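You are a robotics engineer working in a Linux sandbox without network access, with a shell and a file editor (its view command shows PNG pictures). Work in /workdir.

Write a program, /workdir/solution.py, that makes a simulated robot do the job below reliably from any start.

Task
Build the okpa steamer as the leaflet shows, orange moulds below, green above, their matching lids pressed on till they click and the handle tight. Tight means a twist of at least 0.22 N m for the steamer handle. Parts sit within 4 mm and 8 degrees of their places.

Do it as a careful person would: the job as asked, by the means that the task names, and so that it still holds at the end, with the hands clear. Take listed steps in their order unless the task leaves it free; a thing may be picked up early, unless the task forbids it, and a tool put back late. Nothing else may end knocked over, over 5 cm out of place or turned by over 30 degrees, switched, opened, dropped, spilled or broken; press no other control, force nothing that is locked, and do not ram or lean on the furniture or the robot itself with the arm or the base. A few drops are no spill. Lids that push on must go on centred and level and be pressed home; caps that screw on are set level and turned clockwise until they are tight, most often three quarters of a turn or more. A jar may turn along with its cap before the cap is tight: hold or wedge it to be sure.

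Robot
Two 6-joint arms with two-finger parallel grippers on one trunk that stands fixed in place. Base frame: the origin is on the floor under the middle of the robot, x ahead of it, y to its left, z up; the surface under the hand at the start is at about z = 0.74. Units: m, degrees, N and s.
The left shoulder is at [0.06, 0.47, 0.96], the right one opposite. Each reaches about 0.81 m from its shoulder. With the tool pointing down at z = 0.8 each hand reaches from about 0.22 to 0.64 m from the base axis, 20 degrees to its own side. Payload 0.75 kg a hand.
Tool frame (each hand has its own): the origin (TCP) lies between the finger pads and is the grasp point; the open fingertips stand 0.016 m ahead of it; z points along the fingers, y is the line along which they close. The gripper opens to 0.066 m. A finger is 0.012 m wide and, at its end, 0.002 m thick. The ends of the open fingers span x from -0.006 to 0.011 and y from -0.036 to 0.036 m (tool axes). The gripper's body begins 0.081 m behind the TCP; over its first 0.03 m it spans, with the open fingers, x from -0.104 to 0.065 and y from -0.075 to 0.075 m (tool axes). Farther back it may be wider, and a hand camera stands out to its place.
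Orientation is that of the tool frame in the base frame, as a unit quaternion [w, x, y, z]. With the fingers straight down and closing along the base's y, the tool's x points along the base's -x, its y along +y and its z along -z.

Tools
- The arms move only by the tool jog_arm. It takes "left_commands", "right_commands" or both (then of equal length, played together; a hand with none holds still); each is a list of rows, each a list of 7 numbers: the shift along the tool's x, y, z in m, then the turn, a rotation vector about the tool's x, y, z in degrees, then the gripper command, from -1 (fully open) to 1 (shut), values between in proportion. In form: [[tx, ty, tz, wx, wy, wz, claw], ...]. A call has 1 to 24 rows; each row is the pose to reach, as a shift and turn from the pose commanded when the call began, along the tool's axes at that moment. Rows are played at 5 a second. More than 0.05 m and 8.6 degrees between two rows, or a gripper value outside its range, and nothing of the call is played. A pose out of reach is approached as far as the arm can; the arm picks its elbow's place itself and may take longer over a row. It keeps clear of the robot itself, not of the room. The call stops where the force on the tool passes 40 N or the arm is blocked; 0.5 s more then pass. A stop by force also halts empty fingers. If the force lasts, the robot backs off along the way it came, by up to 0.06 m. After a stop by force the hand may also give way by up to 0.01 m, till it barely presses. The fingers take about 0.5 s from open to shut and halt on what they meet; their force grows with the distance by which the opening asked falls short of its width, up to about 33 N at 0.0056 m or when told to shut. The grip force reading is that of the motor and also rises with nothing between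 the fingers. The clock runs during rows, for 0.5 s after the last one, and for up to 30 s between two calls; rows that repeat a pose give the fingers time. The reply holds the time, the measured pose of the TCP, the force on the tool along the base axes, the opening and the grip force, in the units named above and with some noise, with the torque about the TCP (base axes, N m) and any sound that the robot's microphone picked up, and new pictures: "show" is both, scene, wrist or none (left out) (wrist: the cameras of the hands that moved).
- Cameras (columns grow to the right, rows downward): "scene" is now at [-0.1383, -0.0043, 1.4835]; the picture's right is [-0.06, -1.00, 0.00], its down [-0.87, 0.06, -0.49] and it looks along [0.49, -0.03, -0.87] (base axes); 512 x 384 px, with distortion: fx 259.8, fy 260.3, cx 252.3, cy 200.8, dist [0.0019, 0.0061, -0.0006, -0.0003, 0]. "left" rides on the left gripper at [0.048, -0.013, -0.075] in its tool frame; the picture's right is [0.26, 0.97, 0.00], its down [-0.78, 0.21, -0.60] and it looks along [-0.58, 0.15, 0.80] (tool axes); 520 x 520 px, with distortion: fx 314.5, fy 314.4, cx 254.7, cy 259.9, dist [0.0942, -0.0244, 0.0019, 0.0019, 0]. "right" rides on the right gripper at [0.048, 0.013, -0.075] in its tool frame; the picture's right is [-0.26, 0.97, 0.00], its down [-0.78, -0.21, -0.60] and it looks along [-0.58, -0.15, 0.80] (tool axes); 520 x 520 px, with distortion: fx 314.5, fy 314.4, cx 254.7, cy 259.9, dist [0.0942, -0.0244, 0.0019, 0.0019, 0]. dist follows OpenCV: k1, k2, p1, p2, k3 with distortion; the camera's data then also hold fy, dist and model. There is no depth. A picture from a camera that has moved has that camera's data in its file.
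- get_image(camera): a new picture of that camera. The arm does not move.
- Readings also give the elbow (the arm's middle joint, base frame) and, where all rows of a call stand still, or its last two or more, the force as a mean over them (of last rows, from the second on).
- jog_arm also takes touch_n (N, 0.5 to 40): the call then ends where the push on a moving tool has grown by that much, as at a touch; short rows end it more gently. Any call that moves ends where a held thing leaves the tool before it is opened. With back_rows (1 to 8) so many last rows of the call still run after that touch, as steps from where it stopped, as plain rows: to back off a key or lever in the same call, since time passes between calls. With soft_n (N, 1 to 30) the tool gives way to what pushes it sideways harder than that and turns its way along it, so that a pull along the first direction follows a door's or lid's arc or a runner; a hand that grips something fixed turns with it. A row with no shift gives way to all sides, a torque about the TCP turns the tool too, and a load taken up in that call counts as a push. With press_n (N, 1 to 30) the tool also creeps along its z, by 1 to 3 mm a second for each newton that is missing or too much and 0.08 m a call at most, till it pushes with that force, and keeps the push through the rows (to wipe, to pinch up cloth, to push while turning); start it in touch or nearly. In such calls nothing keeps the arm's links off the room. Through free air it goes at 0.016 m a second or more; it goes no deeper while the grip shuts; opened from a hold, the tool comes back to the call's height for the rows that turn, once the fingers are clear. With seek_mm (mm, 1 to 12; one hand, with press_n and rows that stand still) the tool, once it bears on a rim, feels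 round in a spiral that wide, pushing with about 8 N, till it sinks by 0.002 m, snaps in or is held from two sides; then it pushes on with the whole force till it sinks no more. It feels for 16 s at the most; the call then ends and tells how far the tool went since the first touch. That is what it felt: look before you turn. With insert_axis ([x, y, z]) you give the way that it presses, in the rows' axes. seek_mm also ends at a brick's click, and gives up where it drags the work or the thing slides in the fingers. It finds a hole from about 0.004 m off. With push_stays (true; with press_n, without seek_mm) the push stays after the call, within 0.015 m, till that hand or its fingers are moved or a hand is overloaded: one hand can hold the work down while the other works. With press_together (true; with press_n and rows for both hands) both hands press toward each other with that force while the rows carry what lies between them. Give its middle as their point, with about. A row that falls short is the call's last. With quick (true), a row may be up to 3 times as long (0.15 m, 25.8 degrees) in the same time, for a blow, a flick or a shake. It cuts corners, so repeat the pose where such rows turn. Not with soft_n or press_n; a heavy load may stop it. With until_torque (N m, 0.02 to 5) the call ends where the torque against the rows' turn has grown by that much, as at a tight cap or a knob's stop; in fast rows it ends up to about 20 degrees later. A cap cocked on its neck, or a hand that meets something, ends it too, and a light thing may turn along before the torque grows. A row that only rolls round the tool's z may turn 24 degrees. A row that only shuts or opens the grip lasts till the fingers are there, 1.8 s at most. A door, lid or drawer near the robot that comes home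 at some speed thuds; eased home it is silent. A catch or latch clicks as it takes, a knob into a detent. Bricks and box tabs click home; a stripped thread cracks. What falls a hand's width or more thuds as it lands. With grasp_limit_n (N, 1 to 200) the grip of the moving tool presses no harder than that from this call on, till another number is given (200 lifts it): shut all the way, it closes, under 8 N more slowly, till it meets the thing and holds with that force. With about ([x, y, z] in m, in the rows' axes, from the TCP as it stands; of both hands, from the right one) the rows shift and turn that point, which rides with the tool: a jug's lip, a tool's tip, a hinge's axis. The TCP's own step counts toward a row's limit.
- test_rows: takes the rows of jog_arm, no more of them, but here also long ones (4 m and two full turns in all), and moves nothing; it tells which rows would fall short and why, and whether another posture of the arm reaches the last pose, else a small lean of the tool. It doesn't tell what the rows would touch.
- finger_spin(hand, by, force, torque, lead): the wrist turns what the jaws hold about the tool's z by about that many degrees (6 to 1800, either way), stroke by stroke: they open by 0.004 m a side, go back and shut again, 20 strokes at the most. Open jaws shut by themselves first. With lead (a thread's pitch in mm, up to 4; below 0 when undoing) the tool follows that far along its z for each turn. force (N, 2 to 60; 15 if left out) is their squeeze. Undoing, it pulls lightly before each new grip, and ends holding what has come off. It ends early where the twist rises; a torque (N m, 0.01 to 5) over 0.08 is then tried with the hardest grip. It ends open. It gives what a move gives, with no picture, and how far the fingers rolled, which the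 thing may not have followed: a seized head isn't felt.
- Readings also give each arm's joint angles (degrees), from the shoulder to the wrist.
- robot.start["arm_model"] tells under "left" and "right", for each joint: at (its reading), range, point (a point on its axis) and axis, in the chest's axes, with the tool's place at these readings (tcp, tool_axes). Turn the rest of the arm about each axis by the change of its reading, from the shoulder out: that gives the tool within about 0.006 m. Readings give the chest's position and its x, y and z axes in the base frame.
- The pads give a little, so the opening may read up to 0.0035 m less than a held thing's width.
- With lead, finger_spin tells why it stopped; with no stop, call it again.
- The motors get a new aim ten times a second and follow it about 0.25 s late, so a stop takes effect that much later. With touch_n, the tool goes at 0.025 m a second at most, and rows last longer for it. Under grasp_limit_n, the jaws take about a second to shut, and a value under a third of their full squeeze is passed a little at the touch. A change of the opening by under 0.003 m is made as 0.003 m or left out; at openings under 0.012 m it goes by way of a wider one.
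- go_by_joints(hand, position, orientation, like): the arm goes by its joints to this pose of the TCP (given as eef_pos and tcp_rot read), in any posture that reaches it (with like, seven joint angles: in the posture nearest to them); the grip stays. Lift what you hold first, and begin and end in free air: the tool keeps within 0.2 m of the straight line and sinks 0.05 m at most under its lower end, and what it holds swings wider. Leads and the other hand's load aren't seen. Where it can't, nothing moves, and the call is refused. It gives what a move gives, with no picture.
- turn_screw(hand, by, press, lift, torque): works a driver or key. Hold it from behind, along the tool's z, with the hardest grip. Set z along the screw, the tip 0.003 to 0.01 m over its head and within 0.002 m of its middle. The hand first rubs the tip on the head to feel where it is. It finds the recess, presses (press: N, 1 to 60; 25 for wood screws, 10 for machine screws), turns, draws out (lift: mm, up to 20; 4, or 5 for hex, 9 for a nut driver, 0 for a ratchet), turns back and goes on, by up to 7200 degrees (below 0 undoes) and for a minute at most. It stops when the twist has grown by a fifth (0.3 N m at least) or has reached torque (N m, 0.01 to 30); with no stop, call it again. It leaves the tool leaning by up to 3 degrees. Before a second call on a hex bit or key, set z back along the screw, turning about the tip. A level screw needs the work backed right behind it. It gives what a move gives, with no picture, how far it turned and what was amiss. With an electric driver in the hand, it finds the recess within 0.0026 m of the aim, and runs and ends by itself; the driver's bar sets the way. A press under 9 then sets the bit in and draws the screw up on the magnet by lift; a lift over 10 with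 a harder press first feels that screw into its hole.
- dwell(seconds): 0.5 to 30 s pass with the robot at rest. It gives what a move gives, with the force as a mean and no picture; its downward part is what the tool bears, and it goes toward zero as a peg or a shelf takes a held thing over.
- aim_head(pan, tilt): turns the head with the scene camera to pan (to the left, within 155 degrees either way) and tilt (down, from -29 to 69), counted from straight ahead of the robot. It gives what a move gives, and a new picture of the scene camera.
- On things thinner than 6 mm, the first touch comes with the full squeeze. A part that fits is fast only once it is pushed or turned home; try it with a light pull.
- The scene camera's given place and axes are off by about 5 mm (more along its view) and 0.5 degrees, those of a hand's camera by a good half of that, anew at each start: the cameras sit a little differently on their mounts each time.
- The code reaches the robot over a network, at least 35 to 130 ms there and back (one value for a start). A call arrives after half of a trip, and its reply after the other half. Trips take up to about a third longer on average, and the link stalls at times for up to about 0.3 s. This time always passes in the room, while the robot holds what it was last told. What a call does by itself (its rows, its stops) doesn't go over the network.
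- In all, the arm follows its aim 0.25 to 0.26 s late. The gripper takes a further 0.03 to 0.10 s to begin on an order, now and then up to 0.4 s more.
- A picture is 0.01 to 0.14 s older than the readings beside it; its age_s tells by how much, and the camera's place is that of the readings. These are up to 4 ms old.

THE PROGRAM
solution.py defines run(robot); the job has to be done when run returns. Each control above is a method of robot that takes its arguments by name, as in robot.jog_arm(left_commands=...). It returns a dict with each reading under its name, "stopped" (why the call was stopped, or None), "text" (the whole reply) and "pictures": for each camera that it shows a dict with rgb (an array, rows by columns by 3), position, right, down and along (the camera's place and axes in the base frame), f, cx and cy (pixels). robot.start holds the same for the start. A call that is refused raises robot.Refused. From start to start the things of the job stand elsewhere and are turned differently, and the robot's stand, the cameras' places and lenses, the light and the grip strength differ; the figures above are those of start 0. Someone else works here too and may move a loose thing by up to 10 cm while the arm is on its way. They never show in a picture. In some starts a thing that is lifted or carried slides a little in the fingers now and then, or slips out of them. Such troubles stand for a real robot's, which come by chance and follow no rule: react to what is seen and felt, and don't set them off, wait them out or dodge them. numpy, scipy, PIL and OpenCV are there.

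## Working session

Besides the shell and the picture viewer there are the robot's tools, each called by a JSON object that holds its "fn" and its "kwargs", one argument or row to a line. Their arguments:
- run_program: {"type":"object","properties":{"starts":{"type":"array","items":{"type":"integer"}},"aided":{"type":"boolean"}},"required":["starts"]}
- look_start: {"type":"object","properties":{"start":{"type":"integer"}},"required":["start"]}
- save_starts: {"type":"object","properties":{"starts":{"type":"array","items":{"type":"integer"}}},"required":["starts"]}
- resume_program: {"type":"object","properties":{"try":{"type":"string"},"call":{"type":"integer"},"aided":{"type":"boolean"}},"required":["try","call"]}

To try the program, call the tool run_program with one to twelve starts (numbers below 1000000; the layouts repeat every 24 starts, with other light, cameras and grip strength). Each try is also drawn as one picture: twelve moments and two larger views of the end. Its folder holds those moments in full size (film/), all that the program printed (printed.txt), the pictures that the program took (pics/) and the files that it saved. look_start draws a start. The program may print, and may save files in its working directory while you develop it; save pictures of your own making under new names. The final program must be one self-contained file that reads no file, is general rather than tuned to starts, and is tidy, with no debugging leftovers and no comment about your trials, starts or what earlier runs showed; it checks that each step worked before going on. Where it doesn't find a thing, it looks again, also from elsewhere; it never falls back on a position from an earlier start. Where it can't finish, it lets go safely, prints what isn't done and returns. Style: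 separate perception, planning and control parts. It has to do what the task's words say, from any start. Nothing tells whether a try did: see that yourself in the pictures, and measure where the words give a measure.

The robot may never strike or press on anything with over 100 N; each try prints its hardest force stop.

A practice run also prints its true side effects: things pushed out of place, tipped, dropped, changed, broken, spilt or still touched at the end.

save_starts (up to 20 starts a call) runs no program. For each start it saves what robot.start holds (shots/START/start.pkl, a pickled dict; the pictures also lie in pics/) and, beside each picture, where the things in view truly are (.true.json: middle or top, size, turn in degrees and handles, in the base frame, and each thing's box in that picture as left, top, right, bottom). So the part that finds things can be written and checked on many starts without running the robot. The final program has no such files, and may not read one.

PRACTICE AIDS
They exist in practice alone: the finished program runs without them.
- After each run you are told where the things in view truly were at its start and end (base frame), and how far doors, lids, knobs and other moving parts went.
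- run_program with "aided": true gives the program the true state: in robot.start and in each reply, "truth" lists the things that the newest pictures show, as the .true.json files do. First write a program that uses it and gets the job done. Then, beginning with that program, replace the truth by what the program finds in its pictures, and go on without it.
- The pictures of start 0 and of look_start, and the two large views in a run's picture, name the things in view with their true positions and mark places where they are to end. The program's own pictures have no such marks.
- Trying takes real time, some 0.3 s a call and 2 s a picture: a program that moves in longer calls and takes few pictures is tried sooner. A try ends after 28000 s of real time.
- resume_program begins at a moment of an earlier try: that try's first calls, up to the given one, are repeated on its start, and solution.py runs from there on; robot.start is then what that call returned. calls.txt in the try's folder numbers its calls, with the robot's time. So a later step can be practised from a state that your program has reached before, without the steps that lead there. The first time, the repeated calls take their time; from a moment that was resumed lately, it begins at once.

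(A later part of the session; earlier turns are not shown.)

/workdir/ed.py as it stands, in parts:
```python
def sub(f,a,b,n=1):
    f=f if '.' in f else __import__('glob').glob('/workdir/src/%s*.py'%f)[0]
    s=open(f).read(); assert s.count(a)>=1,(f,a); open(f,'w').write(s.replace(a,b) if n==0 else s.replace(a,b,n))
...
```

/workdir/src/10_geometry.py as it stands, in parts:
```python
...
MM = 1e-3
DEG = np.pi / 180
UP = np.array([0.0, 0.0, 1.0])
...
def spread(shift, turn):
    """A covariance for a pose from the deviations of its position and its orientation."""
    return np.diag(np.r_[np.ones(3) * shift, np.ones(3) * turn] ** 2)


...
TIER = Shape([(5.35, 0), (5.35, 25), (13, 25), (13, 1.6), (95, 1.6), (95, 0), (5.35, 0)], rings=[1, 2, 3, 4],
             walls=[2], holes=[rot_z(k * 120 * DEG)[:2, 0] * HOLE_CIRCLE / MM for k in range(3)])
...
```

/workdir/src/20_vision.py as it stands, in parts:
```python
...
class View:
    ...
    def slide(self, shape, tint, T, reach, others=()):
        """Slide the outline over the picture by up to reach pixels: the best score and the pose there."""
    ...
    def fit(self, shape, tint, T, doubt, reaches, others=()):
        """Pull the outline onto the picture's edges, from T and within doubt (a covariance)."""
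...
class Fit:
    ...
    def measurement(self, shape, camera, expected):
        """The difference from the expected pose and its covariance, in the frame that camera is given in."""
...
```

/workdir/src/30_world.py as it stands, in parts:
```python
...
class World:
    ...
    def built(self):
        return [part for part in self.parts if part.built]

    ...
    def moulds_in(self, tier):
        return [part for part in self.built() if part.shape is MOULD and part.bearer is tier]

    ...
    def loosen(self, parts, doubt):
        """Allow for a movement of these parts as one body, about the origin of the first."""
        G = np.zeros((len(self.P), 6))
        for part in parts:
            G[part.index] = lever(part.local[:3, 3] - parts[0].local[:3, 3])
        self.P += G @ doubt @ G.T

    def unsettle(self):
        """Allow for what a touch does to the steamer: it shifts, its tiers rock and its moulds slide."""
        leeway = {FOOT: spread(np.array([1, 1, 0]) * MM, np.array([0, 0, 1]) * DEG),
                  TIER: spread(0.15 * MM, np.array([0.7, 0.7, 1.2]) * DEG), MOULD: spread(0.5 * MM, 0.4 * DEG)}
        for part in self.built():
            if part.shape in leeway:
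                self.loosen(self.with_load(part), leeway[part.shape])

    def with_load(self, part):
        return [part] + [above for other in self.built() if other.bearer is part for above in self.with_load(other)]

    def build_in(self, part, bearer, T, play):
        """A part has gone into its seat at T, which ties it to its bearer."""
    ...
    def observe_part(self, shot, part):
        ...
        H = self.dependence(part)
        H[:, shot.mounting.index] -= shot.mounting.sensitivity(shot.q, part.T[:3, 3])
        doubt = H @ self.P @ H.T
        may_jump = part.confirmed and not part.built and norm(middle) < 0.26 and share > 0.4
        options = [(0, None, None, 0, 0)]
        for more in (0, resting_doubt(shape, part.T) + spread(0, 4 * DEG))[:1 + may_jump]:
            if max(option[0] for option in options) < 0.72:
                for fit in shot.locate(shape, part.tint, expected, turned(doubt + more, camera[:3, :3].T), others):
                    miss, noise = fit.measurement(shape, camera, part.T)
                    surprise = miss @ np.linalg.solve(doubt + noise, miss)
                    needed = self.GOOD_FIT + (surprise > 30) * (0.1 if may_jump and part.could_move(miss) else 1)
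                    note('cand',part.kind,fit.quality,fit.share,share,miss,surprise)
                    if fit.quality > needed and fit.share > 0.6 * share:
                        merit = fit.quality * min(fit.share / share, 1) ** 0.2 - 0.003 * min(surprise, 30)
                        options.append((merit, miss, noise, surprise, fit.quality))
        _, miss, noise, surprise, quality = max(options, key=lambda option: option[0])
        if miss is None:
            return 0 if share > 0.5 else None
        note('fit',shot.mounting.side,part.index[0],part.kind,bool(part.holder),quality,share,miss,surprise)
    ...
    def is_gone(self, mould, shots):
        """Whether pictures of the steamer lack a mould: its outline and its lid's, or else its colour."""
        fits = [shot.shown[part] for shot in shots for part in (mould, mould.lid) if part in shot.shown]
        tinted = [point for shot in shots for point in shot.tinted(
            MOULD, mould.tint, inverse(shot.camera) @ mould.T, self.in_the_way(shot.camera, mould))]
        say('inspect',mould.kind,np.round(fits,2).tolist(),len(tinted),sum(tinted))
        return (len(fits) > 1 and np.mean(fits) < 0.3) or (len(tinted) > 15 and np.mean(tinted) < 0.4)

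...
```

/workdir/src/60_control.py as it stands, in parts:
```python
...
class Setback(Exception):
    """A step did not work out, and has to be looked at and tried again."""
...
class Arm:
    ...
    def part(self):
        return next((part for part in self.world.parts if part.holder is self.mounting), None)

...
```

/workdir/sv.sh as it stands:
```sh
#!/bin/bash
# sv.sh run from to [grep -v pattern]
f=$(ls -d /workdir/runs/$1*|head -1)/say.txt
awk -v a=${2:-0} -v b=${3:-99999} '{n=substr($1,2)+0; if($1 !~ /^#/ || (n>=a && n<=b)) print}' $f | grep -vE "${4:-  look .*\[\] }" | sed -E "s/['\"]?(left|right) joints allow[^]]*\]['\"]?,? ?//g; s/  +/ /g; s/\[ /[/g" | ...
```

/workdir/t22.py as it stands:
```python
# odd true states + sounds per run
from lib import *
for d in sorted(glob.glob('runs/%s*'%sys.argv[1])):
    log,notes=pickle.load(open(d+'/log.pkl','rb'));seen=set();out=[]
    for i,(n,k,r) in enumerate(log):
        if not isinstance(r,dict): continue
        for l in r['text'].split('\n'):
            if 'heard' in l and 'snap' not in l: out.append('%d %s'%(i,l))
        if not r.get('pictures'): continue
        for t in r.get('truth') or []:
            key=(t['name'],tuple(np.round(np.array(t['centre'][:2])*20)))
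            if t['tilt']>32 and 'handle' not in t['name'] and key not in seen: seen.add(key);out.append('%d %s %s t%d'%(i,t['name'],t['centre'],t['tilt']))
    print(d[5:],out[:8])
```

```bash
cd /workdir && sed -n 1,290p src/70_skills.py
```

```text
# ---- Looking and fetching ----------------------------------------------------------------------------

# Poses of the left tool (x, y, z, yaw and lean in degrees); the right one's are their mirror images.
HOME = (0.30, 0.46, 1.02, -10, 10)
SURVEY = [(0.40, 0.55, 1.00, -15, -30), (0.55, 0.45, 1.00, -90, -30), (0.45, 0.35, 1.00, -60, -30),
          (0.45, 0.40, 1.00, 15, -30), (0.40, 0.15, 0.97, -15, -20), (0.40, 0.15, 0.97, -45, -20),
          (0.30, 0.15, 1.00, -90, -30)]
SURVEY_SHIFTS = [(0, 0, 0, 0, 0), (-0.03, 0.06, 0, 15, 0), (0.03, 0.02, 0.02, -15, 10)]


def posture(side, x, y, z, yaw, lean):
    sign = 1 if side == "left" else -1
    return backward(side, pose(leaning(sign * yaw * DEG, lean * DEG), (x, sign * y, z)))


class Hands:
    """What the two arms do together: keep out of each other's way, look about and pick parts up."""

    def __init__(self, robot):
        self.robot, self.world = robot, World()
        self.world.read(robot.start)
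        self.arms = {side: Arm(robot, self.world, side) for side in SIDES}
        self.shifts = itertools.cycle(SURVEY_SHIFTS)
        for side, mounting in self.world.mountings.items():
            mounting.camera, _ = measure_mount(side, robot.start)

    def partner(self, arm):
        return self.arms[arm.other.side]

    def nearest(self, point):
        return self.arms[min(SIDES, key=lambda side: norm(point - SHOULDER[side]))]

    def go_home(self, arm):
        home = posture(arm.side, *HOME)
        if np.abs(home - arm.q).max() > 3 * DEG:
            arm.travel(home)

    def move(self, arm, q, further=()):
        """Take an arm to a posture, once the other is out of the way of that and of further tool poses."""
        apart = Room(self.world, arm.side, FULL_OPENING, self.world.parts, floor=0, other_hand=[arm.other.now])
        ways = [arm.mounting.tool(step) for leg in arm.route(q)[1] for step in leg[::2]]
        if min(apart.clearance(T) for T in [*ways, arm.mounting.tool(q), *further]) < 0.012:
            self.go_home(self.partner(arm))
        arm.travel(q)

    def shots(self, arms):
        rows = {arm.side + "_commands": [[0, 0, 0, 0, 0, 0, arm.claw]] for arm in arms}
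        reply = self.robot.jog_arm(**rows, show="wrist")
        pictures = dict(reply["pictures"])
        for arm in arms:
            arm.take_in(reply)
        for arm in arms:
            arm.check_grip()
            if arm.side not in pictures:
                pictures.update(self.robot.get_image(camera=arm.side)["pictures"])
        return [Shot(self.world, arm.side, pictures[arm.side]) for arm in arms]

    def look(self, arms, parts):
        """Take new pictures.  Tells of each part that should show whether any of them shows it."""
        shown = {}
        for shot in self.shots(arms):
            for part, seen in self.world.observe(shot, list(dict.fromkeys(parts))).items():
                shown[part] = max(seen, shown.get(part, 0))
        say('  look',[a.side[0] for a in arms],[(p.kind,int(b)) for p,b in shown.items() if not b],len(shown))
        note('look',{p.index[0]:(p.kind,p.T) for p in self.world.known()},{s:(m.offsets,m.base,m.camera,m.frame) for s,m in self.world.mountings.items()},[p.index[0] for p in parts])
        note('state',dump_state(self))
        return shown

    def scene(self):
        for arm in self.arms.values():
            self.go_home(arm)
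        return self.robot.aim_head(pan=0, tilt=52)["pictures"]["scene"]

    def views(self, arm, point, distance, turns, lean=15 * DEG):
        """Pictures of a point from several sides."""
        shots = []
        for turn in np.array(turns) * DEG * (1 if arm.side == "left" else -1):
            q = viewpoint(arm.mounting, arm.room(), point, distance, bearing(arm.side, point) + turn, lean)
            shots += self.view_from(arm, q) if q is not None else []
        return shots

    def view_from(self, arm, q):
        self.move(arm, q)
        shot, = self.shots([arm])
        shot.shown = self.world.observe(shot, self.world.lying_about())
        return [shot]

    def watch(self, arm, working):
        """Post a hand where it sees the steamer, clear of these poses of the working hand."""
        point = self.world.foot.T[:3, 3] + 0.09 * UP
        q = viewpoint(arm.mounting, arm.room(working), point, 0.35, bearing(arm.side, point), 42 * DEG)
        if q is None:
            self.go_home(arm)
        elif np.abs(q - arm.q).max() > 4 * DEG:
            arm.travel(q)

    def survey(self):
        """Pictures of the whole table from both hands, each time from somewhat different places."""
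        shots, shift = [], next(self.shifts)
        for arm in self.arms.values():
            for view in SURVEY:
                shots += self.view_from(arm, posture(arm.side, *np.add(view, shift)))
            if self.world.foot.known:
                shots += self.views(arm, self.world.foot.T[:3, 3] + 0.04 * UP, 0.32, (-30, 30))
            self.go_home(arm)
        return shots

    def find(self, enough):
        """Search the table for the missing parts till enough of them are known.  Tells whether they are."""
        for _ in SURVEY_SHIFTS:
            if not enough():
                say('survey for',[p.kind for p in self.world.parts if not p.known])
                leads, shots = self.world.spot(self.scene()), self.survey()
                self.follow_up(leads[:2])
                self.follow_up(self.world.search(shots, KINDS)[:5])
        return enough()

    def follow_up(self, leads):
        for kind, point in leads:
            if self.world.missing(kind):
                self.world.search(self.close_views(point), [kind])
                say('lead',kind,point,len(self.world.missing(kind)))

    def close_views(self, point):
        return self.views(self.nearest(point), point, 0.28, (-35, 0, 35))

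    def find_again(self, part):
        """Look from other sides at the place where a part was last, and search round it."""
        T, shots = part.T, self.close_views(np.minimum(part.middle, [1, 1, TABLE + 0.07]))
        self.world.forget(part)
        self.world.try_out(part, T, shots)
        self.world.search(shots, [part.kind])
        say('find_again',part.kind,part.T[:3,3] if part.known else None,'was',T[:3,3])

    def view_steamer(self):
        point = self.world.foot.T[:3, 3] + 0.08 * UP
        return [shot for arm in self.arms.values() for shot in self.views(arm, point, 0.3, (25, -20), 35 * DEG)]

    def inspect(self, tier):
        """Look for all the moulds in the steamer, from four sides.  Tells whether this tier has kept its own."""
        shots, own = self.view_steamer(), set(self.world.moulds_in(tier))
        note('look',{p.index[0]:(p.kind,p.T) for p in self.world.known()},{s:(m.offsets,m.base,m.camera,m.frame) for s,m in self.world.mountings.items()},[p.index[0] for p in self.world.built()])
        note('state',dump_state(self))
        lost = [part for part in self.world.built() if part.shape is MOULD and self.world.is_gone(part, shots)]
        if own and own.issubset(lost):
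            raise SteamerMoved("the steamer is not where it was")
        for mould in lost:
            if mould.lid:
                self.world.forget(mould.lid)
            self.find_again(mould)
        return own.isdisjoint(lost)

    def find_steamer(self):
        """Search for the steamer, which is not where it was."""
        point = self.world.foot.T[:3, 3] + 0.04 * UP
        for arm in sorted(self.arms.values(), key=lambda arm: arm.part is not None):
            if self.world.follow_steamer(self.views(arm, point, 0.38, (-25, 25))):
                return
        raise Setback("the steamer cannot be found")

    def approach(self, arm, part, seat):
        """Bring the open hand close to a part and look at it.  Gives the tool's pose for the grip."""
        arm.opening, vouched = HOLDS[part.shape].opening, False
        for _ in range(4):
            grip, before = plan_grip(self.world, arm.side, part, seat), part.T
            if grip is None:
                raise Setback(f"the {part.kind} cannot be gripped")
            target = part.T @ grip
            self.move(arm, arm.mounting.joints(backed(target, 0.06)), [target, raised(target, 0.05)])
            near = [other for other in self.world.lying_about() if norm(other.middle - part.middle) < 0.15]
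            self.world.loosen([part], spread(np.array([2, 2, 1]) * MM, 2 * DEG))
            if not (self.look([arm], near).get(part) or vouched or part.built):
                self.find_again(part)
                if not part.known or gap(part.shape, part.T, part.shape, before) > 0.02:
                    raise Setback(f"the {part.kind} is not where it was")
                vouched = True
                continue
            change = difference(spun_like(part.shape, part.T, before), before)
            say('approach',part.kind,arm.side,'lean %.0f roll %.0f'%(np.arccos(np.clip(-grip[2,2],-1,1))/DEG,grip[2,1]/DEG),'moved',mm(change))
            if norm(change[:3]) < 0.008 and norm(change[3:]) < 8 * DEG:
                if arm.mounting.joints(nudge(before, change[:3], change[3:]) @ grip) is not None:
                    return nudge(before, change[:3], change[3:]) @ grip
        raise Setback(f"the {part.kind} does not keep still")

    def grasp(self, arm, part, seat=None):
        target = self.approach(arm, part, seat)
        arm.line(backed(target, 0.012), rest=1)
        arm.line(target, 0.004, rest=1)
        arm.settle(target, 1.5 * MM, tries=2)
        say('pick err',mm(difference(arm.tool,target)))
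        arm.set_opening(0)
        say('width',arm.mounting.width)
        if not HOLDS[part.shape].fits(arm.mounting.width):
            raise Setback(f"the {part.kind} is not in the grip")

    def pick(self, arm, part, seat=None):
        self.grasp(arm, part, seat)
        self.world.take(part, arm.mounting, HOLDS[part.shape].height)
        g0=part.local  # dev
        arm.leave(raised(arm.tool, way_up(self.world, part)))
        shown = self.look([arm], [part])
        say('grip change',mm(difference(part.local,g0)),shown.get(part))

    def back_off(self, arm):
        """After a setback: take stock of what the hand holds, and get it into free air."""
        part = arm.part
        if part and not HOLDS[part.shape].fits(arm.mounting.width):
            self.world.let_go(part)
        if arm.part:
            arm.leave(raised(arm.tool, way_up(self.world, part)))
        elif arm.opening < FULL_OPENING or not arm.aim_known:
            arm.set_opening(max(arm.mounting.width + 0.014, 0.03))
            arm.withdraw()
        if part and not part.holder:
            self.find_again(part)


# ---- Putting in place --------------------------------------------------------------------------------

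class Delivery:
    """A held part on its way into a seat.  The other hand's camera watches."""

    DIPS = 10

    def __init__(self, hands, arm, seat):
        self.hands, self.world, self.arm, self.seat = hands, hands.world, arm, seat
        self.part, self.hold = arm.part, HOLDS[arm.part.shape]
        self.watcher = hands.partner(arm) if seat.bearer else None
        self.narrow = seat.bearer and self.part.shape is not LID
        self.spin, arm.clicked = 0, False

    def tool_at(self, height, aside=(0, 0)):
        return nudge(self.seat.T, np.r_[aside, height]) @ pose(rot_z(self.spin)) @ inverse(self.part.local)

    def miss(self):
        return difference(spun_like(self.part.shape, self.part.T, self.seat.T), self.seat.T)

    def look(self):
        """Tells whether the part shows."""
        steamer = self.world.built()
        shown = self.hands.look([arm for arm in (self.watcher, self.arm) if arm], steamer + [self.part])
        if self.watcher and not any(shown.get(part) for part in steamer):
            raise SteamerMoved("the steamer is not where it was")
        return shown.get(self.part, False)

    def approach(self):
        """Come over the seat, higher than the post till the steamer has been seen."""
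        cost, self.spin = plan_spin(self.world, self.part, self.seat)
        if np.isinf(cost):
            raise BadGrip(f"the {self.part.kind} cannot be brought to its seat")
        joints, low = self.arm.mounting.joints, self.seat.entry + 0.015
        if self.watcher:
            high = max(low, TABLE + FOOT.height + 0.015 - self.seat.T[2, 3])
            self.hands.move(self.arm, next((q for q in (joints(self.tool_at(h)) for h in (high, low))
                                            if q is not None), None))
            self.hands.watch(self.watcher, [self.tool_at(height) for height in (0, 0.06, 0.12, 0.18)]
                             + [backed(self.tool_at(0), 0.07)])
            self.look()
            say('hover',mm(self.miss()))
        if norm(self.miss()[:3] - UP * low) > 0.01:
            self.hands.move(self.arm, joints(self.tool_at(low)))

    def line_up(self):
        """Bring the part just over its entry, till the pictures agree that it is there."""
        for _ in range(4):
            self.arm.settle(self.tool_at(self.seat.entry + 0.004), self.seat.play, 2 * MM, self.part.local[:3, 3])
            a=mm(self.miss())  # dev
            self.look()
            say('entry',a,mm(self.miss()))
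            if norm(self.miss()[:2]) < 1.2 * self.seat.play:
                return

    def dip(self, aside):
        """Go a little way past the entry.  Tells whether the part went in."""
        self.arm.line(self.tool_at(self.seat.entry - 0.002, aside), 0.002)
        a=mm(self.miss())  # dev
        self.arm.push(3)
        say('dip',np.round(np.array(aside)/MM,1),a[:3],mm(self.miss())[:3])
        return self.miss()[2] < self.seat.entry - 0.0035

    def feel_in(self):
        """Try the spots round the expected one, always the likeliest, till the part goes in."""
        spots = np.array(list(itertools.product(np.arange(-12, 13) * 0.8 * self.seat.play, repeat=2)))

        def near(spot):
            return np.exp(-(np.linalg.norm(spots - spot, axis=-1) / (2.2 * self.seat.play)) ** 2)

        chance, aside = np.exp(-0.5 * (spots ** 2).sum(axis=1) / (3 * self.seat.play) ** 2), np.zeros(2)
```

```bash
cd /workdir && sed -n 290,500p src/70_skills.py
```

```text
        chance, aside = np.exp(-0.5 * (spots ** 2).sum(axis=1) / (3 * self.seat.play) ** 2), np.zeros(2)
        for _ in range(self.DIPS):
            if self.dip(aside):
                return True
            chance *= 1 - 0.7 * near(self.miss()[:2])
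            aside = spots[(near(spots[:, None]) @ chance).argmax()]
            self.arm.line(self.tool_at(self.seat.entry + 0.006, aside), 0.004)
            self.arm.settle(self.tool_at(self.seat.entry + 0.003, aside), 2 * self.seat.play, 2 * MM,
                            self.part.local[:3, 3], tries=2)
        return False

    def enter(self):
        self.approach()
        for _ in range(3):
            self.line_up()
            if not self.narrow or self.feel_in():
                return
        raise BadGrip(f"the {self.part.kind} does not go into its seat")

    def lower(self):
        self.arm.line(self.tool_at(0), 0.005 if self.seat.entry > 0.025 else 0.002, rest=1)
        say('down',mm(self.miss()))

    def press(self):
        """Push the part home; a lid till it clicks."""
        for force in self.seat.pushes:
            if not self.arm.clicked:
                self.arm.push(force)
                say('pushed',force,mm(self.miss()),self.arm.reply[self.arm.side+'_ft_force'],self.arm.mounting.width,extra(self.arm.reply))
        clicks = self.part.shape is LID and self.seat.bearer
        if clicks and self.miss()[2] < 0:
            self.rock()
        self.arm.relax()
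        if clicks and not self.arm.clicked:
            raise NoClick(f"the {self.part.kind} does not click")

    def rock(self):
        """A tier tips outward under the push.  Tip the lid the same way, and round, till it clicks."""
        start, middle = self.arm.tool, pose(p=self.part.middle)
        outward = unit((self.part.middle - self.world.foot.middle) * [1, 1, 0])
        for force, side in itertools.product((21, 27), (0, 1, -1)):
            if not self.arm.clicked:
                tip = pose(rot(2.5 * DEG * (np.cross(UP, outward) + side * outward)))
                self.arm.line(middle @ tip @ inverse(middle) @ start, 0.003, rest=1, press=force)
                say('rocked',force,side,mm(self.miss()),self.arm.reply[self.arm.side+'_ft_force'],extra(self.arm.reply))

    def release(self):
        self.arm.set_opening(self.hold.release)
        self.world.let_go(self.part)
        self.world.loosen([self.part], spread(1.5 * MM, 2 * DEG))
        if self.seat.bearer:
            self.world.unsettle()
        else:
            self.part.local = dropped(self.part.shape, self.part.T)
            self.world.loosen([self.part], spread(3 * MM, 4 * DEG))
        self.arm.withdraw()

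    def seated(self):
        miss = self.miss()
        return norm(miss[:2]) < 6 * MM and abs(miss[2]) < 3.5 * MM and norm(miss[3:5]) < 6 * DEG

    def carry_out(self):
        self.enter()
        self.lower()
        self.press()
        self.release()
        shown = self.look()
        say('released',mm(self.miss()),shown)
        if self.seat.bearer:
            if not (self.arm.clicked or self.seated()):
                raise Setback(f"the {self.part.kind} does not sit right")
            self.world.build_in(self.part, self.seat.bearer, self.seat.T, 0.6 * self.seat.play)


# ---- Bringing the tiers into line --------------------------------------------------------------------

class Alignment:
    """Pressing the lids on turns the upper tier a little.  A hand turns it back by the knob of a lid."""

    CLOSE_ENOUGH = 1.3 * DEG
    PLAY = 1.9 * DEG  # how far a mould slides in its hole before the tier follows

    def __init__(self, hands, tier):
        self.hands, self.world, self.tier = hands, hands.world, tier

    def turn(self):
        lids = [mould.lid for mould in self.world.moulds_in(self.tier)]
        (_, side), lid = min(((plan_reach(self.world, lid), lid) for lid in lids), key=lambda option: option[0])
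        arm, post = self.hands.arms[side], self.world.foot.middle
        self.hands.grasp(arm, lid)
        twist, start, radius = self.world.twist(lids), arm.tool, (lid.middle - post) * [1, 1, 0]
        back = np.clip(self.world.twist([lid]), -15 * DEG, 15 * DEG)
        for angle in (back + np.sign(twist) * self.PLAY, back):
            arm.settle(nudge(start, rot_z(-angle) @ unit(radius) * HOLE_CIRCLE - radius), 0.6 * MM)
            say('turned',twist/DEG,back/DEG,angle/DEG,mm(difference(arm.tool,nudge(start, rot_z(-angle) @ unit(radius) * HOLE_CIRCLE - radius))))
        arm.set_opening(HOLDS[LID].release)
        arm.withdraw()
        about = pose(p=post)
        for part in self.world.with_load(self.tier):
            part.local = about @ pose(rot_z(-np.clip(twist, -15 * DEG, 15 * DEG))) @ inverse(about) @ part.local
        self.world.loosen(self.world.with_load(self.tier), spread(0, UP * 1.5 * DEG))
        self.world.loosen([lid.bearer, lid], spread(MM, 0))
        self.world.unsettle()

    def twist(self):
        return abs(self.world.twist(self.world.with_load(self.tier)[1:]))

    def carry_out(self):
        say('twist',self.twist()/DEG)
        for _ in range(3):
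            if self.twist() > self.CLOSE_ENOUGH:
                self.turn()
                self.hands.view_steamer()
                say('twist',self.twist()/DEG)
        if self.twist() > 2.5 * self.CLOSE_ENOUGH:
            raise Setback("the upper tier does not come into line with the lower")


# ---- Screwing the handle down ------------------------------------------------------------------------

class Tightening:
    """A hand turns the handle clockwise, stroke by stroke, till it feels it tight."""

    TIGHT = 0.31  # N m: what the task asks for, and a margin for the error of the reading
    MOST_TURNS = 10

    def __init__(self, hands, handle):
        self.hands, self.world, self.handle, self.hold = hands, hands.world, handle, HOLDS[HANDLE]
        cost, self.lean, first, last, side = min((*plan_stroke(self.world, side, handle), side) for side in SIDES)
        say('stroke',side,self.lean/DEG,(first-last)/DEG)
        if np.isinf(cost):
            raise Setback("the handle cannot be reached")
        self.arm, self.watcher = hands.arms[side], hands.arms[opposite(side)]
        self.spins = np.linspace(first, last, int((first - last) / (13 * DEG)) + 2)

    def tool_at(self, spin):
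        return pose(p=self.handle.T[:3, 3]) @ self.hold.tool(spin, self.lean)

    def turn(self, start, end, press=0):
        spins = np.linspace(start, end, int(abs(end - start) / (4 * DEG)) + 2)[1:]
        path = [self.arm.mounting.joints(self.tool_at(spin)) for spin in spins]
        if any(q is None for q in path):
            raise Setback("the hand cannot turn round the handle")
        self.arm.follow([path], press=press)

    def stroke(self, press):
        """Turn in steps, and give after each the torque that is read against the turn."""
        for start, end in zip(self.spins, self.spins[1:]):
            self.turn(start, end, press)
            yield self.arm.reply[self.arm.side + "_ft_torque"][2]

    def look(self, twist=0):
        """Follow the steamer, which creeps over the table, and turns along under a strong twist."""
        slid = spread(np.array([2, 2, 0]) * MM, UP * (8 if twist > 0.2 else 1) * DEG)
        self.world.loosen(self.world.with_load(self.world.foot), slid)
        self.world.loosen([self.handle], spread(np.array([0.3, 0.3, 0.5]) * MM, 0.5 * DEG))
        if not self.hands.look([self.watcher, self.arm], self.world.built()[::-1]).get(self.handle):
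            raise SteamerMoved("the steamer is not where it was")

    def reach(self):
        """Put the open jaws round the knob."""
        tools = [self.tool_at(spin) for spin in self.spins[::2]]
        self.arm.opening = self.hold.opening
        self.hands.move(self.arm, self.arm.mounting.joints(backed(tools[0], 0.06)), tools)
        self.hands.watch(self.watcher, tools)
        self.look()
        self.arm.line(self.tool_at(self.spins[0]), 0.004, rest=1)

    def work(self, friction, press):
        """One stroke with the knob in the grip.  Gives the twists that it met, each a mean of two readings."""
        self.arm.settle(self.tool_at(self.spins[0]), 1.2 * MM, tries=2)
        self.arm.set_opening(0)
        if not self.hold.fits(self.arm.mounting.width):
            raise Setback("the handle is not in the grip")
        twists, before = [], 0
        for spin, reading, idle in zip(self.spins[1:], self.stroke(press), friction):
            twists.append((before + reading - idle) / 2)
            before = reading - idle
            if twists[-1] > self.TIGHT:
                break
        self.arm.relax()
        self.arm.set_opening(self.hold.opening)
        self.look(max(twists))
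        self.turn(spin, self.spins[0])
        return twists

    def gap(self):
        return self.handle.T[2, 3] - max(part.T[2, 3] for part in self.world.built() if part.shape is TIER) \
            - TIER.height

    def carry_out(self):
        """An empty stroke shows the arm's own friction.  A steamer that turns along is pressed down harder."""
        self.reach()
        friction, press = list(self.stroke(0)), 3
        say('friction',friction)
        self.turn(self.spins[-1], self.spins[0])
        for _ in range(int(self.MOST_TURNS * 2 * np.pi / (self.spins[0] - self.spins[-1]))):
            twists = self.work(friction, press)
            say('twists',np.round(np.array(twists)*100).astype(int),'gap %.1f'%(self.gap()/MM),press)
            if twists[-1] > self.TIGHT:
                self.arm.withdraw()
                if self.gap() > 0.003:
                    raise Setback("the handle is stuck above the tier")
                return
            if np.median(twists) > 0.12:
                press = min(press + 5, 18)
        raise Unfinished("the handle does not get tight")
```

```bash
cd /workdir && cat t31.py t32.py; cat devwrap.py; cat mkstate.py; ls exp; ls runs | tail -30
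```

```text
# per-stroke changes of seated moulds relative to tier, and steamer movement
from lib import *
H={'orange':[],'green':[]};rows=[]
for pre in sys.argv[1:]:
  for d in sorted(glob.glob(f'runs/{pre}*')):
    if not os.path.exists(d+'/log.pkl'): continue
    log,notes=pickle.load(open(d+'/log.pkl','rb'));S=open(d+'/say.txt').read().split('\n')
    num=lambda l:int(l.split()[0][1:])
    s0=[num(l) for l in S if l.startswith('#') and ' stroke' in l]
    if not s0: continue
    last={};pc=None;pi=0
    for i,(n,k,r) in enumerate(log):
        if i<s0[0] or not(isinstance(r,dict) and r.get('pictures') and r.get('truth')): continue
        T=r['truth'];dys=[]
        for col,z in(('orange',.786),('green',.861)):
            tier=[t for t in T if t['name']=='steamer tier' and abs(t['centre'][2]-z)<.003]
            if not tier: continue
            c=np.array(tier[0]['centre']);y=tier[0]['yaw']
            for t in T:
                v=np.array(t['centre'])-c
                if t['name']==col+' mould' and 0.045<norm(v[:2])<.07 and v[2]<.012:
                    h=int(round((np.arctan2(v[1],v[0])/DEG-y-90)/120))%3;rel=t['yaw']-y
                    o=last.get((col,h));last[col,h]=rel
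                    if o is not None: H[col].append(abs(wrap(rel-o,360)));dys.append(int(wrap(rel-o,360)))
        if pc is not None and dys: rows.append((d[5:],pi,i,dys,np.round((c-pc)[:2]/MM).astype(int).tolist()))
        pc=c;pi=i
for c,v in H.items(): print(c,np.bincount(np.clip(v,0,12).astype(int)))
for r in rows:
    if np.abs(r[3]).max()>=5: print(*r)
import collections
by=collections.defaultdict(list)
for r in rows: by[r[0]].append(np.abs(r[3]).mean())
print({k[-3:]:round(float(np.mean(v)),1) for k,v in by.items()})
# kicks of seated moulds by phase
from lib import *
import collections
N=collections.defaultdict(lambda:[0,0,0,0])
for pre in sys.argv[1:]:
  for d in sorted(glob.glob(f'runs/{pre}*')):
    if not os.path.exists(d+'/log.pkl'): continue
    log,notes=pickle.load(open(d+'/log.pkl','rb'));S=open(d+'/say.txt').read().split('\n')
    num=lambda l:int(l.split()[0][1:])
    ph=[(num(l),' '.join(l.split()[2:]).replace('then ','').split(' left')[0].split(' right')[0] if '=====' in l else 'TIGHT' if ' stroke' in l else 'align') for l in S if l.startswith('#') and ('=====' in l or ' stroke' in l or ' twist ' in l)]
    touch=[num(l) for l in S if l.startswith('#') and any(w in l for w in(' dip ',' down ',' turned ',' twists '))]
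    last={}
    for i,(n,k,r) in enumerate(log):
        if not(isinstance(r,dict) and r.get('pictures') and r.get('truth')): continue
        T=r['truth'];phase=([p for j,p in ph if j<i] or ['-'])[-1]
        for col,z in(('orange',.786),('green',.861)):
            tier=[t for t in T if t['name']=='steamer tier' and abs(t['centre'][2]-z)<.003]
            if not tier: continue
            c=np.array(tier[0]['centre']);y=tier[0]['yaw']
            for t in T:
                v=np.array(t['centre'])-c
                if t['name']==col+' mould' and 0.045<norm(v[:2])<.07 and v[2]<.0:
                    h=int(round((np.arctan2(v[1],v[0])/DEG-y-90)/120))%3;rel=t['yaw']-y
                    o=last.get((col,h));last[col,h]=(rel,i,r['time_s'])
                    if o:
                        key=(col,phase if any(o[1]<j<=i+(phase=='TIGHT') for j in touch) else 'rest');dy=abs(wrap(rel-o[0],360))
                        e=N[key];e[0]+=1;e[1]+=r['time_s']-o[2];e[2]+=dy>=3;e[3]+=dy>=8
for k,v in sorted(N.items()): print(k,np.round(v).astype(int))

# ---- development only: log every call ----
import pickle as _pk, time as _tm, traceback as _tb
class _Log:
    def __init__(s, robot):
        s._r=robot; s.Refused=robot.Refused; s.start=robot.start; s.log=[('start',{},s._slim(robot.start))]; s.notes=[]
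    def _slim(s,r):
        if not isinstance(r,dict): return r
        r=dict(r)
        if r.get('pictures'): r['pictures']={k:{a:b for a,b in p.items() if a!='rgb'} for k,p in r['pictures'].items()}
        return r
    def __getattr__(s,name):
        f=getattr(s._r,name)
        def call(**kw):
            try: r=f(**kw)
            except s.Refused as e:
                s.log.append((name,kw,'refused: '+str(e))); raise
            s.log.append((name,kw,s._slim(r))); return r
        return call
_L=None
def note(*a):
    if a[0]!='cand': _L.notes.append((len(_L.log)-1,)+a)
def say(*a):
    with open('say.txt','a') as f: print('#%d'%(len(_L.log)-1),*a,file=f)
_main=globals().get('experiment') or run
def run(robot):
    global _L
    np.set_printoptions(precision=2,suppress=True,linewidth=200)
    _L=_Log(robot);t=_tm.time();c=_tm.process_time()
    try: _main(_L)
    except Exception as e: say(_tb.format_exc()[-1500:]);print('EXC',repr(e))
    finally:
        _pk.dump((_L.log,_L.notes),open('log.pkl','wb'));print('calls',len(_L.log),'real %.0f cpu %.0f'%(_tm.time()-t,_tm.process_time()-c),'MB',__import__('resource').getrusage(0).ru_maxrss//1024)
def mm(d): return np.round(np.r_[d[:3]/MM,d[3:]/DEG],1)
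def extra(r):
    keys=('time_s','left','right','chest','head')
    return [l for l in r['text'].split('\n') if l and not l.startswith(keys)]+([r['stopped']] if r['stopped'] else [])
def dump_state(h):
    w=h.world
    return dict(P=w.P.astype(np.float32),parts=[(p.local,p.holder and p.holder.side,p.confirmed,p.built) for p in w.parts],bearers=[p.bearer and w.parts.index(p.bearer) for p in w.parts],
        mounts={s:(m.offsets,m.base,m.camera,m.frame) for s,m in w.mountings.items()},
        arms={s:(a.heading.copy(),a.trim.copy(),a.opening,a.aimed.copy(),a.aim_known) for s,a in h.arms.items()})
def load_state(h,st):
    w=h.world;P=st['P'].astype(float);w.P=(P+P.T)/2+np.eye(len(P))*1e-11
    for p,(T,s,c,b) in zip(w.parts,st['parts']): p.local,p.holder,p.confirmed,p.built=T,s and w.mountings[s],c,b
    for p,b in zip(w.parts,st.get('bearers',[])): p.bearer=None if b is None else w.parts[b]
    for p in w.built():
        if p.shape is LID: p.bearer.lid=p
    for s,m in w.mountings.items(): m.offsets,m.base,m.camera,m.frame=st['mounts'][s]
    for s,a in h.arms.items(): a.heading,a.trim,a.opening,a.aimed,a.aim_known=st['arms'][s]
def resumed(robot):
    import base64,zlib
    job=Job(robot);load_state(job.hands,_pk.loads(zlib.decompress(base64.b64decode(STATE))));return job
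"""mkstate.py run call -> exp/state.py (state noted after the look at that call)"""
from lib import *
import base64,zlib
run,i=sys.argv[1],int(sys.argv[2]);log,notes=loadrun(run)
st=[n for n in notes if n[0]==i and n[1]=='state']
if st: st=st[-1][2]
else:
    w,_,_=world_at(log,notes,i);C=commands(log)[i];held=sys.argv[3]
    parts=[]
    for p in w.parts:
        h=p.kind=='handle'
        parts.append((inverse(w.mountings[held].now)@p.T if h else p.local,held if h else None,True,p.known and not h and gap(p.shape,p.T,FOOT,w.foot.T)<.08))
    st=dict(P=w.P,parts=parts,mounts={s:(m.offsets,m.base,m.camera,m.frame) for s,m in w.mountings.items()},
        arms={s:(np.zeros(6),np.zeros(6),0 if s==held else .066,backward(s,C[s]),True) for s in SIDES})
open('exp/state.py','w').write('STATE=%r\n'%base64.b64encode(zlib.compress(pickle.dumps(st))).decode())
e1.py
e2.py
e3.py
e4.py
e5.py
e_trunk.py
state.py
state_012.py
020_start187
020_start188
020_start189
020_start190
020_start191
021_start187
022_start194
022_start196
022_start199
022_start200
022_start202
022_start203
022_start204
022_start211
022_start212
022_start213
022_start214
022_start215
023_start216
023_start217
023_start219
023_start221
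023_start222
023_start225
023_start229
023_start230
023_start231
023_start232
023_start233
023_start234
```

```bash
cd /workdir && cat lib.py | head -90; cat build.py; cat ed.py; cat t29.py t30.py
```

```text
"""dev: load src/*.py as one namespace"""
import glob,pickle,json,time,sys
for _f in sorted(glob.glob('/workdir/src/[0-9]*.py')): exec(compile(open(_f).read(),_f,'exec'))
from dev import sheet,loadpic
def note(*a): pass
def say(*a): pass
np.set_printoptions(precision=2,suppress=True,linewidth=220)
def draw(view,items,im=None,k=1,gamma=.7,mask=True):
    if im is None:
        im=(255*np.clip(view.rgb/255.,0,1)**gamma).astype(np.uint8)
        if mask: im[view.free==0]=im[view.free==0]*[.8,.8,1]+[0,0,0]
        if mask: im[cv2.morphologyEx(view.free,cv2.MORPH_GRADIENT,np.ones((2,2)))>0]=(0,200,255)
        im=cv2.resize(im,None,fx=k,fy=k,interpolation=cv2.INTER_CUBIC)
    for shape,T,*col in items:
        X,u,n,o,_=view.outline(shape,T,(),4/k+1)
        for v in (u+.5)*k-.5: cv2.circle(im,(int(v[0]*16),int(v[1]*16)),14,col[0] if col else (255,0,255),-1,cv2.LINE_AA,4)
    return im
KN={'steamer foot':'foot','steamer tier':'tier','spacer tube':'spacer'}
def truth_parts(T):
    out=[]
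    for t in T:
        k=KN.get(t['name'],t['name'])
        if k in KINDS: out.append((k,pose(rot_z((t['yaw']+90)*DEG),np.array(t['centre'])-KINDS[k][0].middle),t['tilt']))
    return out
def given_camera(p):
    U,_,V=np.linalg.svd(np.c_[p['right'],p['down'],p['along']]);return pose(U@V,p['position'])
import os
def loadrun(d):
    d=glob.glob(f'/workdir/runs/{d}*')[0] if not os.path.isdir(d) else d
    log,notes=pickle.load(open(d+'/log.pkl','rb'))
    files={c:sorted(glob.glob(f'{d}/pics/*_{c}.png'),key=lambda f:int(os.path.basename(f).split('_')[0])) for c in('left','right','scene')}
    for name,kw,r in log:
        if isinstance(r,dict):
            for c,p in (r.get('pictures') or {}).items():
                p['file']=files[c].pop(0) if files[c] else None
    if any(files.values()): print('loadrun: left over',{c:len(f) for c,f in files.items()})
    return log,notes
def full(r):
    for p in (r.get('pictures') or {}).values():
        if 'rgb' not in p: p['rgb']=cv2.imread(p['file'])[:,:,::-1].copy()
    return r
class Fake:
    """kinematic stand-in: old pictures, perfect joints"""
    class Refused(Exception): pass
    def __init__(s,start,scene):
        s.start=start;s.scene=scene;s.T={h:forward(h,read_joints(h,start))[0] for h in SIDES};s.n=0;s.q={h:read_joints(h,start) for h in SIDES}
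    def play(s,h,T):
        c=backward(h,T);sag,band=Servo(h).slack(s.q[h]);s.q[h]=np.clip(s.q[h],c+sag-band,c+sag+band)
    def rep(s,pics={}):
        r=dict(s.start);r['pictures']=pics
        for h in SIDES:
            s.play(h,s.T[h]);q=s.q[h];T=forward(h,q)[0];x,y,z,w=Rotation.from_matrix(T[:3,:3]).as_quat()
            r[h+'_eef_pos']=T[:3,3];r[h+'_tcp_rot']=[w,x,y,z];q=q/DEG*([-1,1,1,-1,1,-1] if h=='left' else 1);r[h+'_joint angles']=np.insert(q,2,0)
        return r
    def go_by_joints(s,hand,position,orientation,like=None):
        w,x,y,z=orientation;s.T[hand]=pose(Rotation.from_quat([x,y,z,w]).as_matrix(),position);return s.rep()
    def aim_head(s,**k): return s.rep({'scene':s.scene})
    def jog_arm(s,show='none',**k):
        for h in SIDES:
            if h+'_commands' in k:
                for r in np.array(k[h+'_commands']): s.play(h,s.T[h]@pose(rot(r[3:6]*DEG),r[:3]))
                r=np.array(k[h+'_commands'][-1]);s.T[h]=s.T[h]@pose(rot(r[3:6]*DEG),r[:3]);s.n+=len(k[h+'_commands'])
        return s.rep(s.start['pictures'] if show!='none' else {})
def all_truth(log):
    for name,kw,r in log:
        if isinstance(r,dict) and r.get('truth') and name=='aim_head': return truth_parts(r['truth'])
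def commands(log):
    """per call: commanded pose of each arm (dead reckoning)"""
    C={s:None for s in SIDES};out=[]
    for n,k,r in log:
        if isinstance(r,dict):
            if n=='go_by_joints':
                w,x,y,z=k['orientation'];C[k['hand']]=pose(Rotation.from_quat([x,y,z,w]).as_matrix(),k['position'])
            if n=='jog_arm':
                for s in SIDES:
                    if s+'_commands' in k and C[s] is not None:
                        row=np.array(k[s+'_commands'][-1]);C[s]=C[s]@pose(rot(row[3:6]*DEG),row[:3])
                        if r['stopped']: C[s]=None
        out.append(dict(C))
    return out
def world_at(log,notes,i):
    """world as noted after the look at call i, and that look's shots"""
    n=[n for n in notes if n[0]<=i and n[1]=='look'][-1];w=World()
    for p in w.parts:
        if p.index[0] in n[2]: w.put(p,n[2][p.index[0]][1],spread(.0015,2*DEG));p.confirmed=True
    for s,m in w.mountings.items(): m.offsets,m.base,m.camera,m.frame=n[3][s]
    w.P[:36,:36]*=.002
    r=full(log[i][2]);w.read(r)
    return w,[Shot(w,s,p) for s,p in r['pictures'].items() if s!='scene'],[p for p in w.parts if p.index[0] in n[4]]
def show(run,idx,out='tmp/a.png',cols=4,scale=1,every=False):
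"""python build.py final | dev [experiment.py]"""
import sys,glob
s=''.join(open(f).read() for f in sorted(glob.glob('/workdir/src/[0-9]*.py'))).rstrip()+'\n'
if sys.argv[1]=='final': s=''.join(l for l in s.splitlines(True) if not l.rstrip().endswith('# dev') and not l.strip().startswith(('say(','note(')))
if sys.argv[1]=='dev':
    for f in sys.argv[2:]: s+='\n'+open(f).read()
    s+=open('/workdir/devwrap.py').read()
compile(s,'solution.py','exec');open('/workdir/solution.py','w').write(s);print(len(s.splitlines()),'lines')
def sub(f,a,b,n=1):
    f=f if '.' in f else __import__('glob').glob('/workdir/src/%s*.py'%f)[0]
    s=open(f).read(); assert s.count(a)>=1,(f,a); open(f,'w').write(s.replace(a,b) if n==0 else s.replace(a,b,n))
def between(f,a,b,new):
    f=f if '.' in f else __import__('glob').glob('/workdir/src/%s*.py'%f)[0]
    s=open(f).read(); i=s.index(a); j=s.index(b,i+1) if b else len(s); open(f,'w').write(s[:i]+new+s[j:])
# true twist between tiers and worst mould offset at: alignment start, handle start, first stroke, last 3 looks
from lib import *
import re
for pre in sys.argv[1:]:
  for d in sorted(glob.glob(f'runs/{pre}*')):
    log,notes=pickle.load(open(d+'/log.pkl','rb'));S=open(d+'/say.txt').read().split('\n')
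    num=lambda l:int(l.split()[0][1:])
    tw=[l for l in S if ' twist ' in l];st=[num(l) for l in S if 'twists' in l]
    def twist(i):
        for j in range(i,0,-1):
            T=log[j][2].get('truth') if isinstance(log[j][2],dict) and log[j][2].get('pictures') else None
            if not T: continue
            c=[t['centre'] for t in T if t['name']=='steamer tier']
            g=np.array([t['centre'] for t in T if t['name']=='green mould']);o=np.array([t['centre'] for t in T if t['name']=='orange mould'])
            if len(c)==2 and len(g)>1 and len(o):
                ph=lambda g: np.exp(3j*np.arctan2(*(g-c[0])[:,1::-1].T)).sum()
                y=sorted([(t['centre'][2],t['yaw']) for t in T if t['name']=='steamer tier'])
                return '%.1f/%d/%.1f'%(np.angle(ph(g)/ph(o))/3/DEG,wrap(y[1][1]-y[0][1],120),np.linalg.norm((g[:,None]-o)[...,:2],axis=2).min(axis=0).clip(0,.05).max()/MM)
    print(d[5:],[round(float(l.split()[2]),1) for l in tw],[twist(i) for i in (num(tw[0]),num(tw[-1]),st[0],st[len(st)//2],st[-3],st[-1])])
# sudden changes of seated moulds relative to their tier
from lib import *
tot={}
for pre in sys.argv[1:]:
  for d in sorted(glob.glob(f'runs/{pre}*')):
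    if not os.path.exists(d+'/log.pkl'): continue
    log,notes=pickle.load(open(d+'/log.pkl','rb'));S=open(d+'/say.txt').read().split('\n')
    num=lambda l:int(l.split()[0][1:])
    ph=[(num(l),' '.join(l.split()[2:4]) if '=====' in l else 'TIGHT' if ' stroke' in l else 'align') for l in S if l.startswith('#') and ('=====' in l or ' stroke' in l or ' twist ' in l)]
    last={};out=[]
    for i,(n,k,r) in enumerate(log):
        if not(isinstance(r,dict) and r.get('pictures') and r.get('truth')): continue
        T=r['truth'];phase=([p for j,p in ph if j<i] or ['-'])[-1]
        for col,z in(('orange',.786),('green',.861)):
            tier=[t for t in T if t['name']=='steamer tier' and abs(t['centre'][2]-z)<.003]
            if not tier: continue
            c=np.array(tier[0]['centre']);y=tier[0]['yaw']
            for t in T:
                v=np.array(t['centre'])-c
                if t['name']==col+' mould' and 0.045<norm(v[:2])<.07 and v[2]<.012:
                    h=int(round((np.arctan2(v[1],v[0])/DEG-y-90)/120))%3;rel=t['yaw']-y
                    o=last.get((col,h));last[col,h]=(rel,i,r['time_s'],t['tilt'],phase)
                    if o and o[3]<3:
                        dy=wrap(rel-o[0],360)
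                        if abs(dy)>8 or t['tilt']>3: out.append('%s%d #%d-%d %s dy%d t%d'%(col[0],h,o[1],i,phase.replace(' left','').replace(' right',''),dy,t['tilt']))
    print(d[5:],out)
```

```bash
cd /workdir && export OMP_NUM_THREADS=1 OPENBLAS_NUM_THREADS=1 && python - <<'E'
from ed import *
sub('30','''        for part in self.built():
            if part.shape in leeway:
                self.loosen(self.with_load(part), leeway[part.shape])
''','''        for part in self.built():
            if part.shape in leeway:
                self.loosen(self.with_load(part), leeway[part.shape] + spread(0, UP * spin * (part is spun)))
''')
sub('30','''    def unsettle(self):
        """Allow for what a touch does to the steamer: it shifts, its tiers rock and its moulds slide."""
''','''    def unsettle(self, spun=None, spin=7 * DEG):
        """Allow for what a touch does to the steamer: it shifts, its tiers rock and its moulds slide.

        A tier whose lid has just been let go may also spin round the post.
        """
''')
sub('30','''                    miss, noise = fit.measurement(shape, camera, part.T)
''','''                    miss, noise = fit.measurement(shape, camera, part.T)
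                    noise += spread(0, UP * (len(self.moulds_in(part)) == len(TIER.holes)))  # its holes are covered
''')
sub('30','np.mean(tinted) < 0.4)','np.mean(tinted) < 0.65)')
sub('70','''        if self.seat.bearer:
            self.world.unsettle()
        else:
''','''        if self.arm.clicked:
            self.build_in()
            self.world.unsettle(spun=self.seat.bearer.bearer)
        elif self.seat.bearer:
            self.world.unsettle()
        else:
''')
sub('70','''    def seated(self):
''','''    def build_in(self):
        self.world.build_in(self.part, self.seat.bearer, self.seat.T, 0.6 * self.seat.play)

    def seated(self):
''')
sub('70','''        if self.seat.bearer:
            if not (self.arm.clicked or self.seated()):
                raise Setback(f"the {self.part.kind} does not sit right")
            self.world.build_in(self.part, self.seat.bearer, self.seat.T, 0.6 * self.seat.play)
''','''        if self.seat.bearer and not self.part.built:
            if not self.seated():
                raise Setback(f"the {self.part.kind} does not sit right")
            self.build_in()
''')
sub('70','''        self.world.loosen(self.world.with_load(self.tier), spread(0, UP * 1.5 * DEG))
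        self.world.loosen([lid.bearer, lid], spread(MM, 0))
        self.world.unsettle()
''','''        self.world.loosen([lid.bearer, lid], spread(MM, 0))
        self.world.unsettle(spun=self.tier)
''')
E
grep -n "clicked" src/*.py; python t22.py 023 | cut -c1-200 | head -30; W=170 ./sv.sh 023_start219 600 900 | grep -v "  look" | tail -42
```

```text
src/60_control.py:60:        self.reply, self.clicked = None, False
src/60_control.py:119:        self.clicked |= any(sound in reply["text"] for sound in ("click", "snap"))
src/70_skills.py:232:        self.spin, arm.clicked = 0, False
src/70_skills.py:316:            if not self.arm.clicked:
src/70_skills.py:323:        if clicks and not self.arm.clicked:
src/70_skills.py:331:            if not self.arm.clicked:
src/70_skills.py:340:        if self.arm.clicked:
023_start216 []
023_start217 []
023_start219 []
023_start221 []
023_start222 []
023_start225 []
023_start229 []
023_start230 []
023_start231 []
023_start232 []
023_start233 []
023_start234 []
#601 twists [0 2 4 4 3 5 9 8] gap 5.4 3
#616 twists [3 6 5 4 2 3 6 7] gap 4.9 3
#632 twists [2 3 4 3 2 6 6 3] gap 4.5 3
#648 twists [2 3 3 3 2 2 1 2] gap 4.2 3
#662 twists [2 5 6 4 4 6 6 5] gap 3.9 3
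#676 twists [1 2 5 6 4 6 5 4] gap 3.6 3
#690 twists [2 3 5 2 0 2 2 2] gap 3.1 3
#704 twists [2 6 8 6 5 4 4 5] gap 2.8 3
#718 twists [2 2 4 2 -1 6 8 6] gap 2.5 3
#732 twists [2 3 3 3 1 2 6 6] gap 2.2 3
#746 twists [3 5 6 4 2 4 6 7] gap 1.8 3
#761 twists [1 4 6 6 3 3 4 2] gap 1.3 3
#775 twists [2 3 5 4 2 3 2 0] gap 1.0 3
#789 twists [0 2 4 4 4 3 4 5] gap 0.7 3
#804 twists [0 2 5 4 2 3 4 4] gap 0.4 3
#820 twists [3 3 4 7 4 5 8 5] gap 0.0 3
#834 twists [2 4 4 4 2 2 4 4] gap -0.4 3
#849 twists [2 3 5 4 6 16 25 34] gap -0.7 3
#860 inspect orange mould [] 17 17
#860 inspect orange mould [0.66, 0.64, 0.67, 0.56, 0.74, 0.66] 177 177
#860 inspect orange mould [0.71, 0.56, 0.57, 0.68, 0.72] 121 121
#860 inspect green mould [0.71, 0.82, 0.63, 0.83, 0.62, 0.82, 0.7, 0.82] 254 251
#860 inspect green mould [0.77, 0.8, 0.7, 0.79, 0.7, 0.76, 0.67, 0.81] 167 167
#860 inspect green mould [0.64, 0.8, 0.63, 0.8, 0.66, 0.78, 0.62, 0.8] 238 234
```

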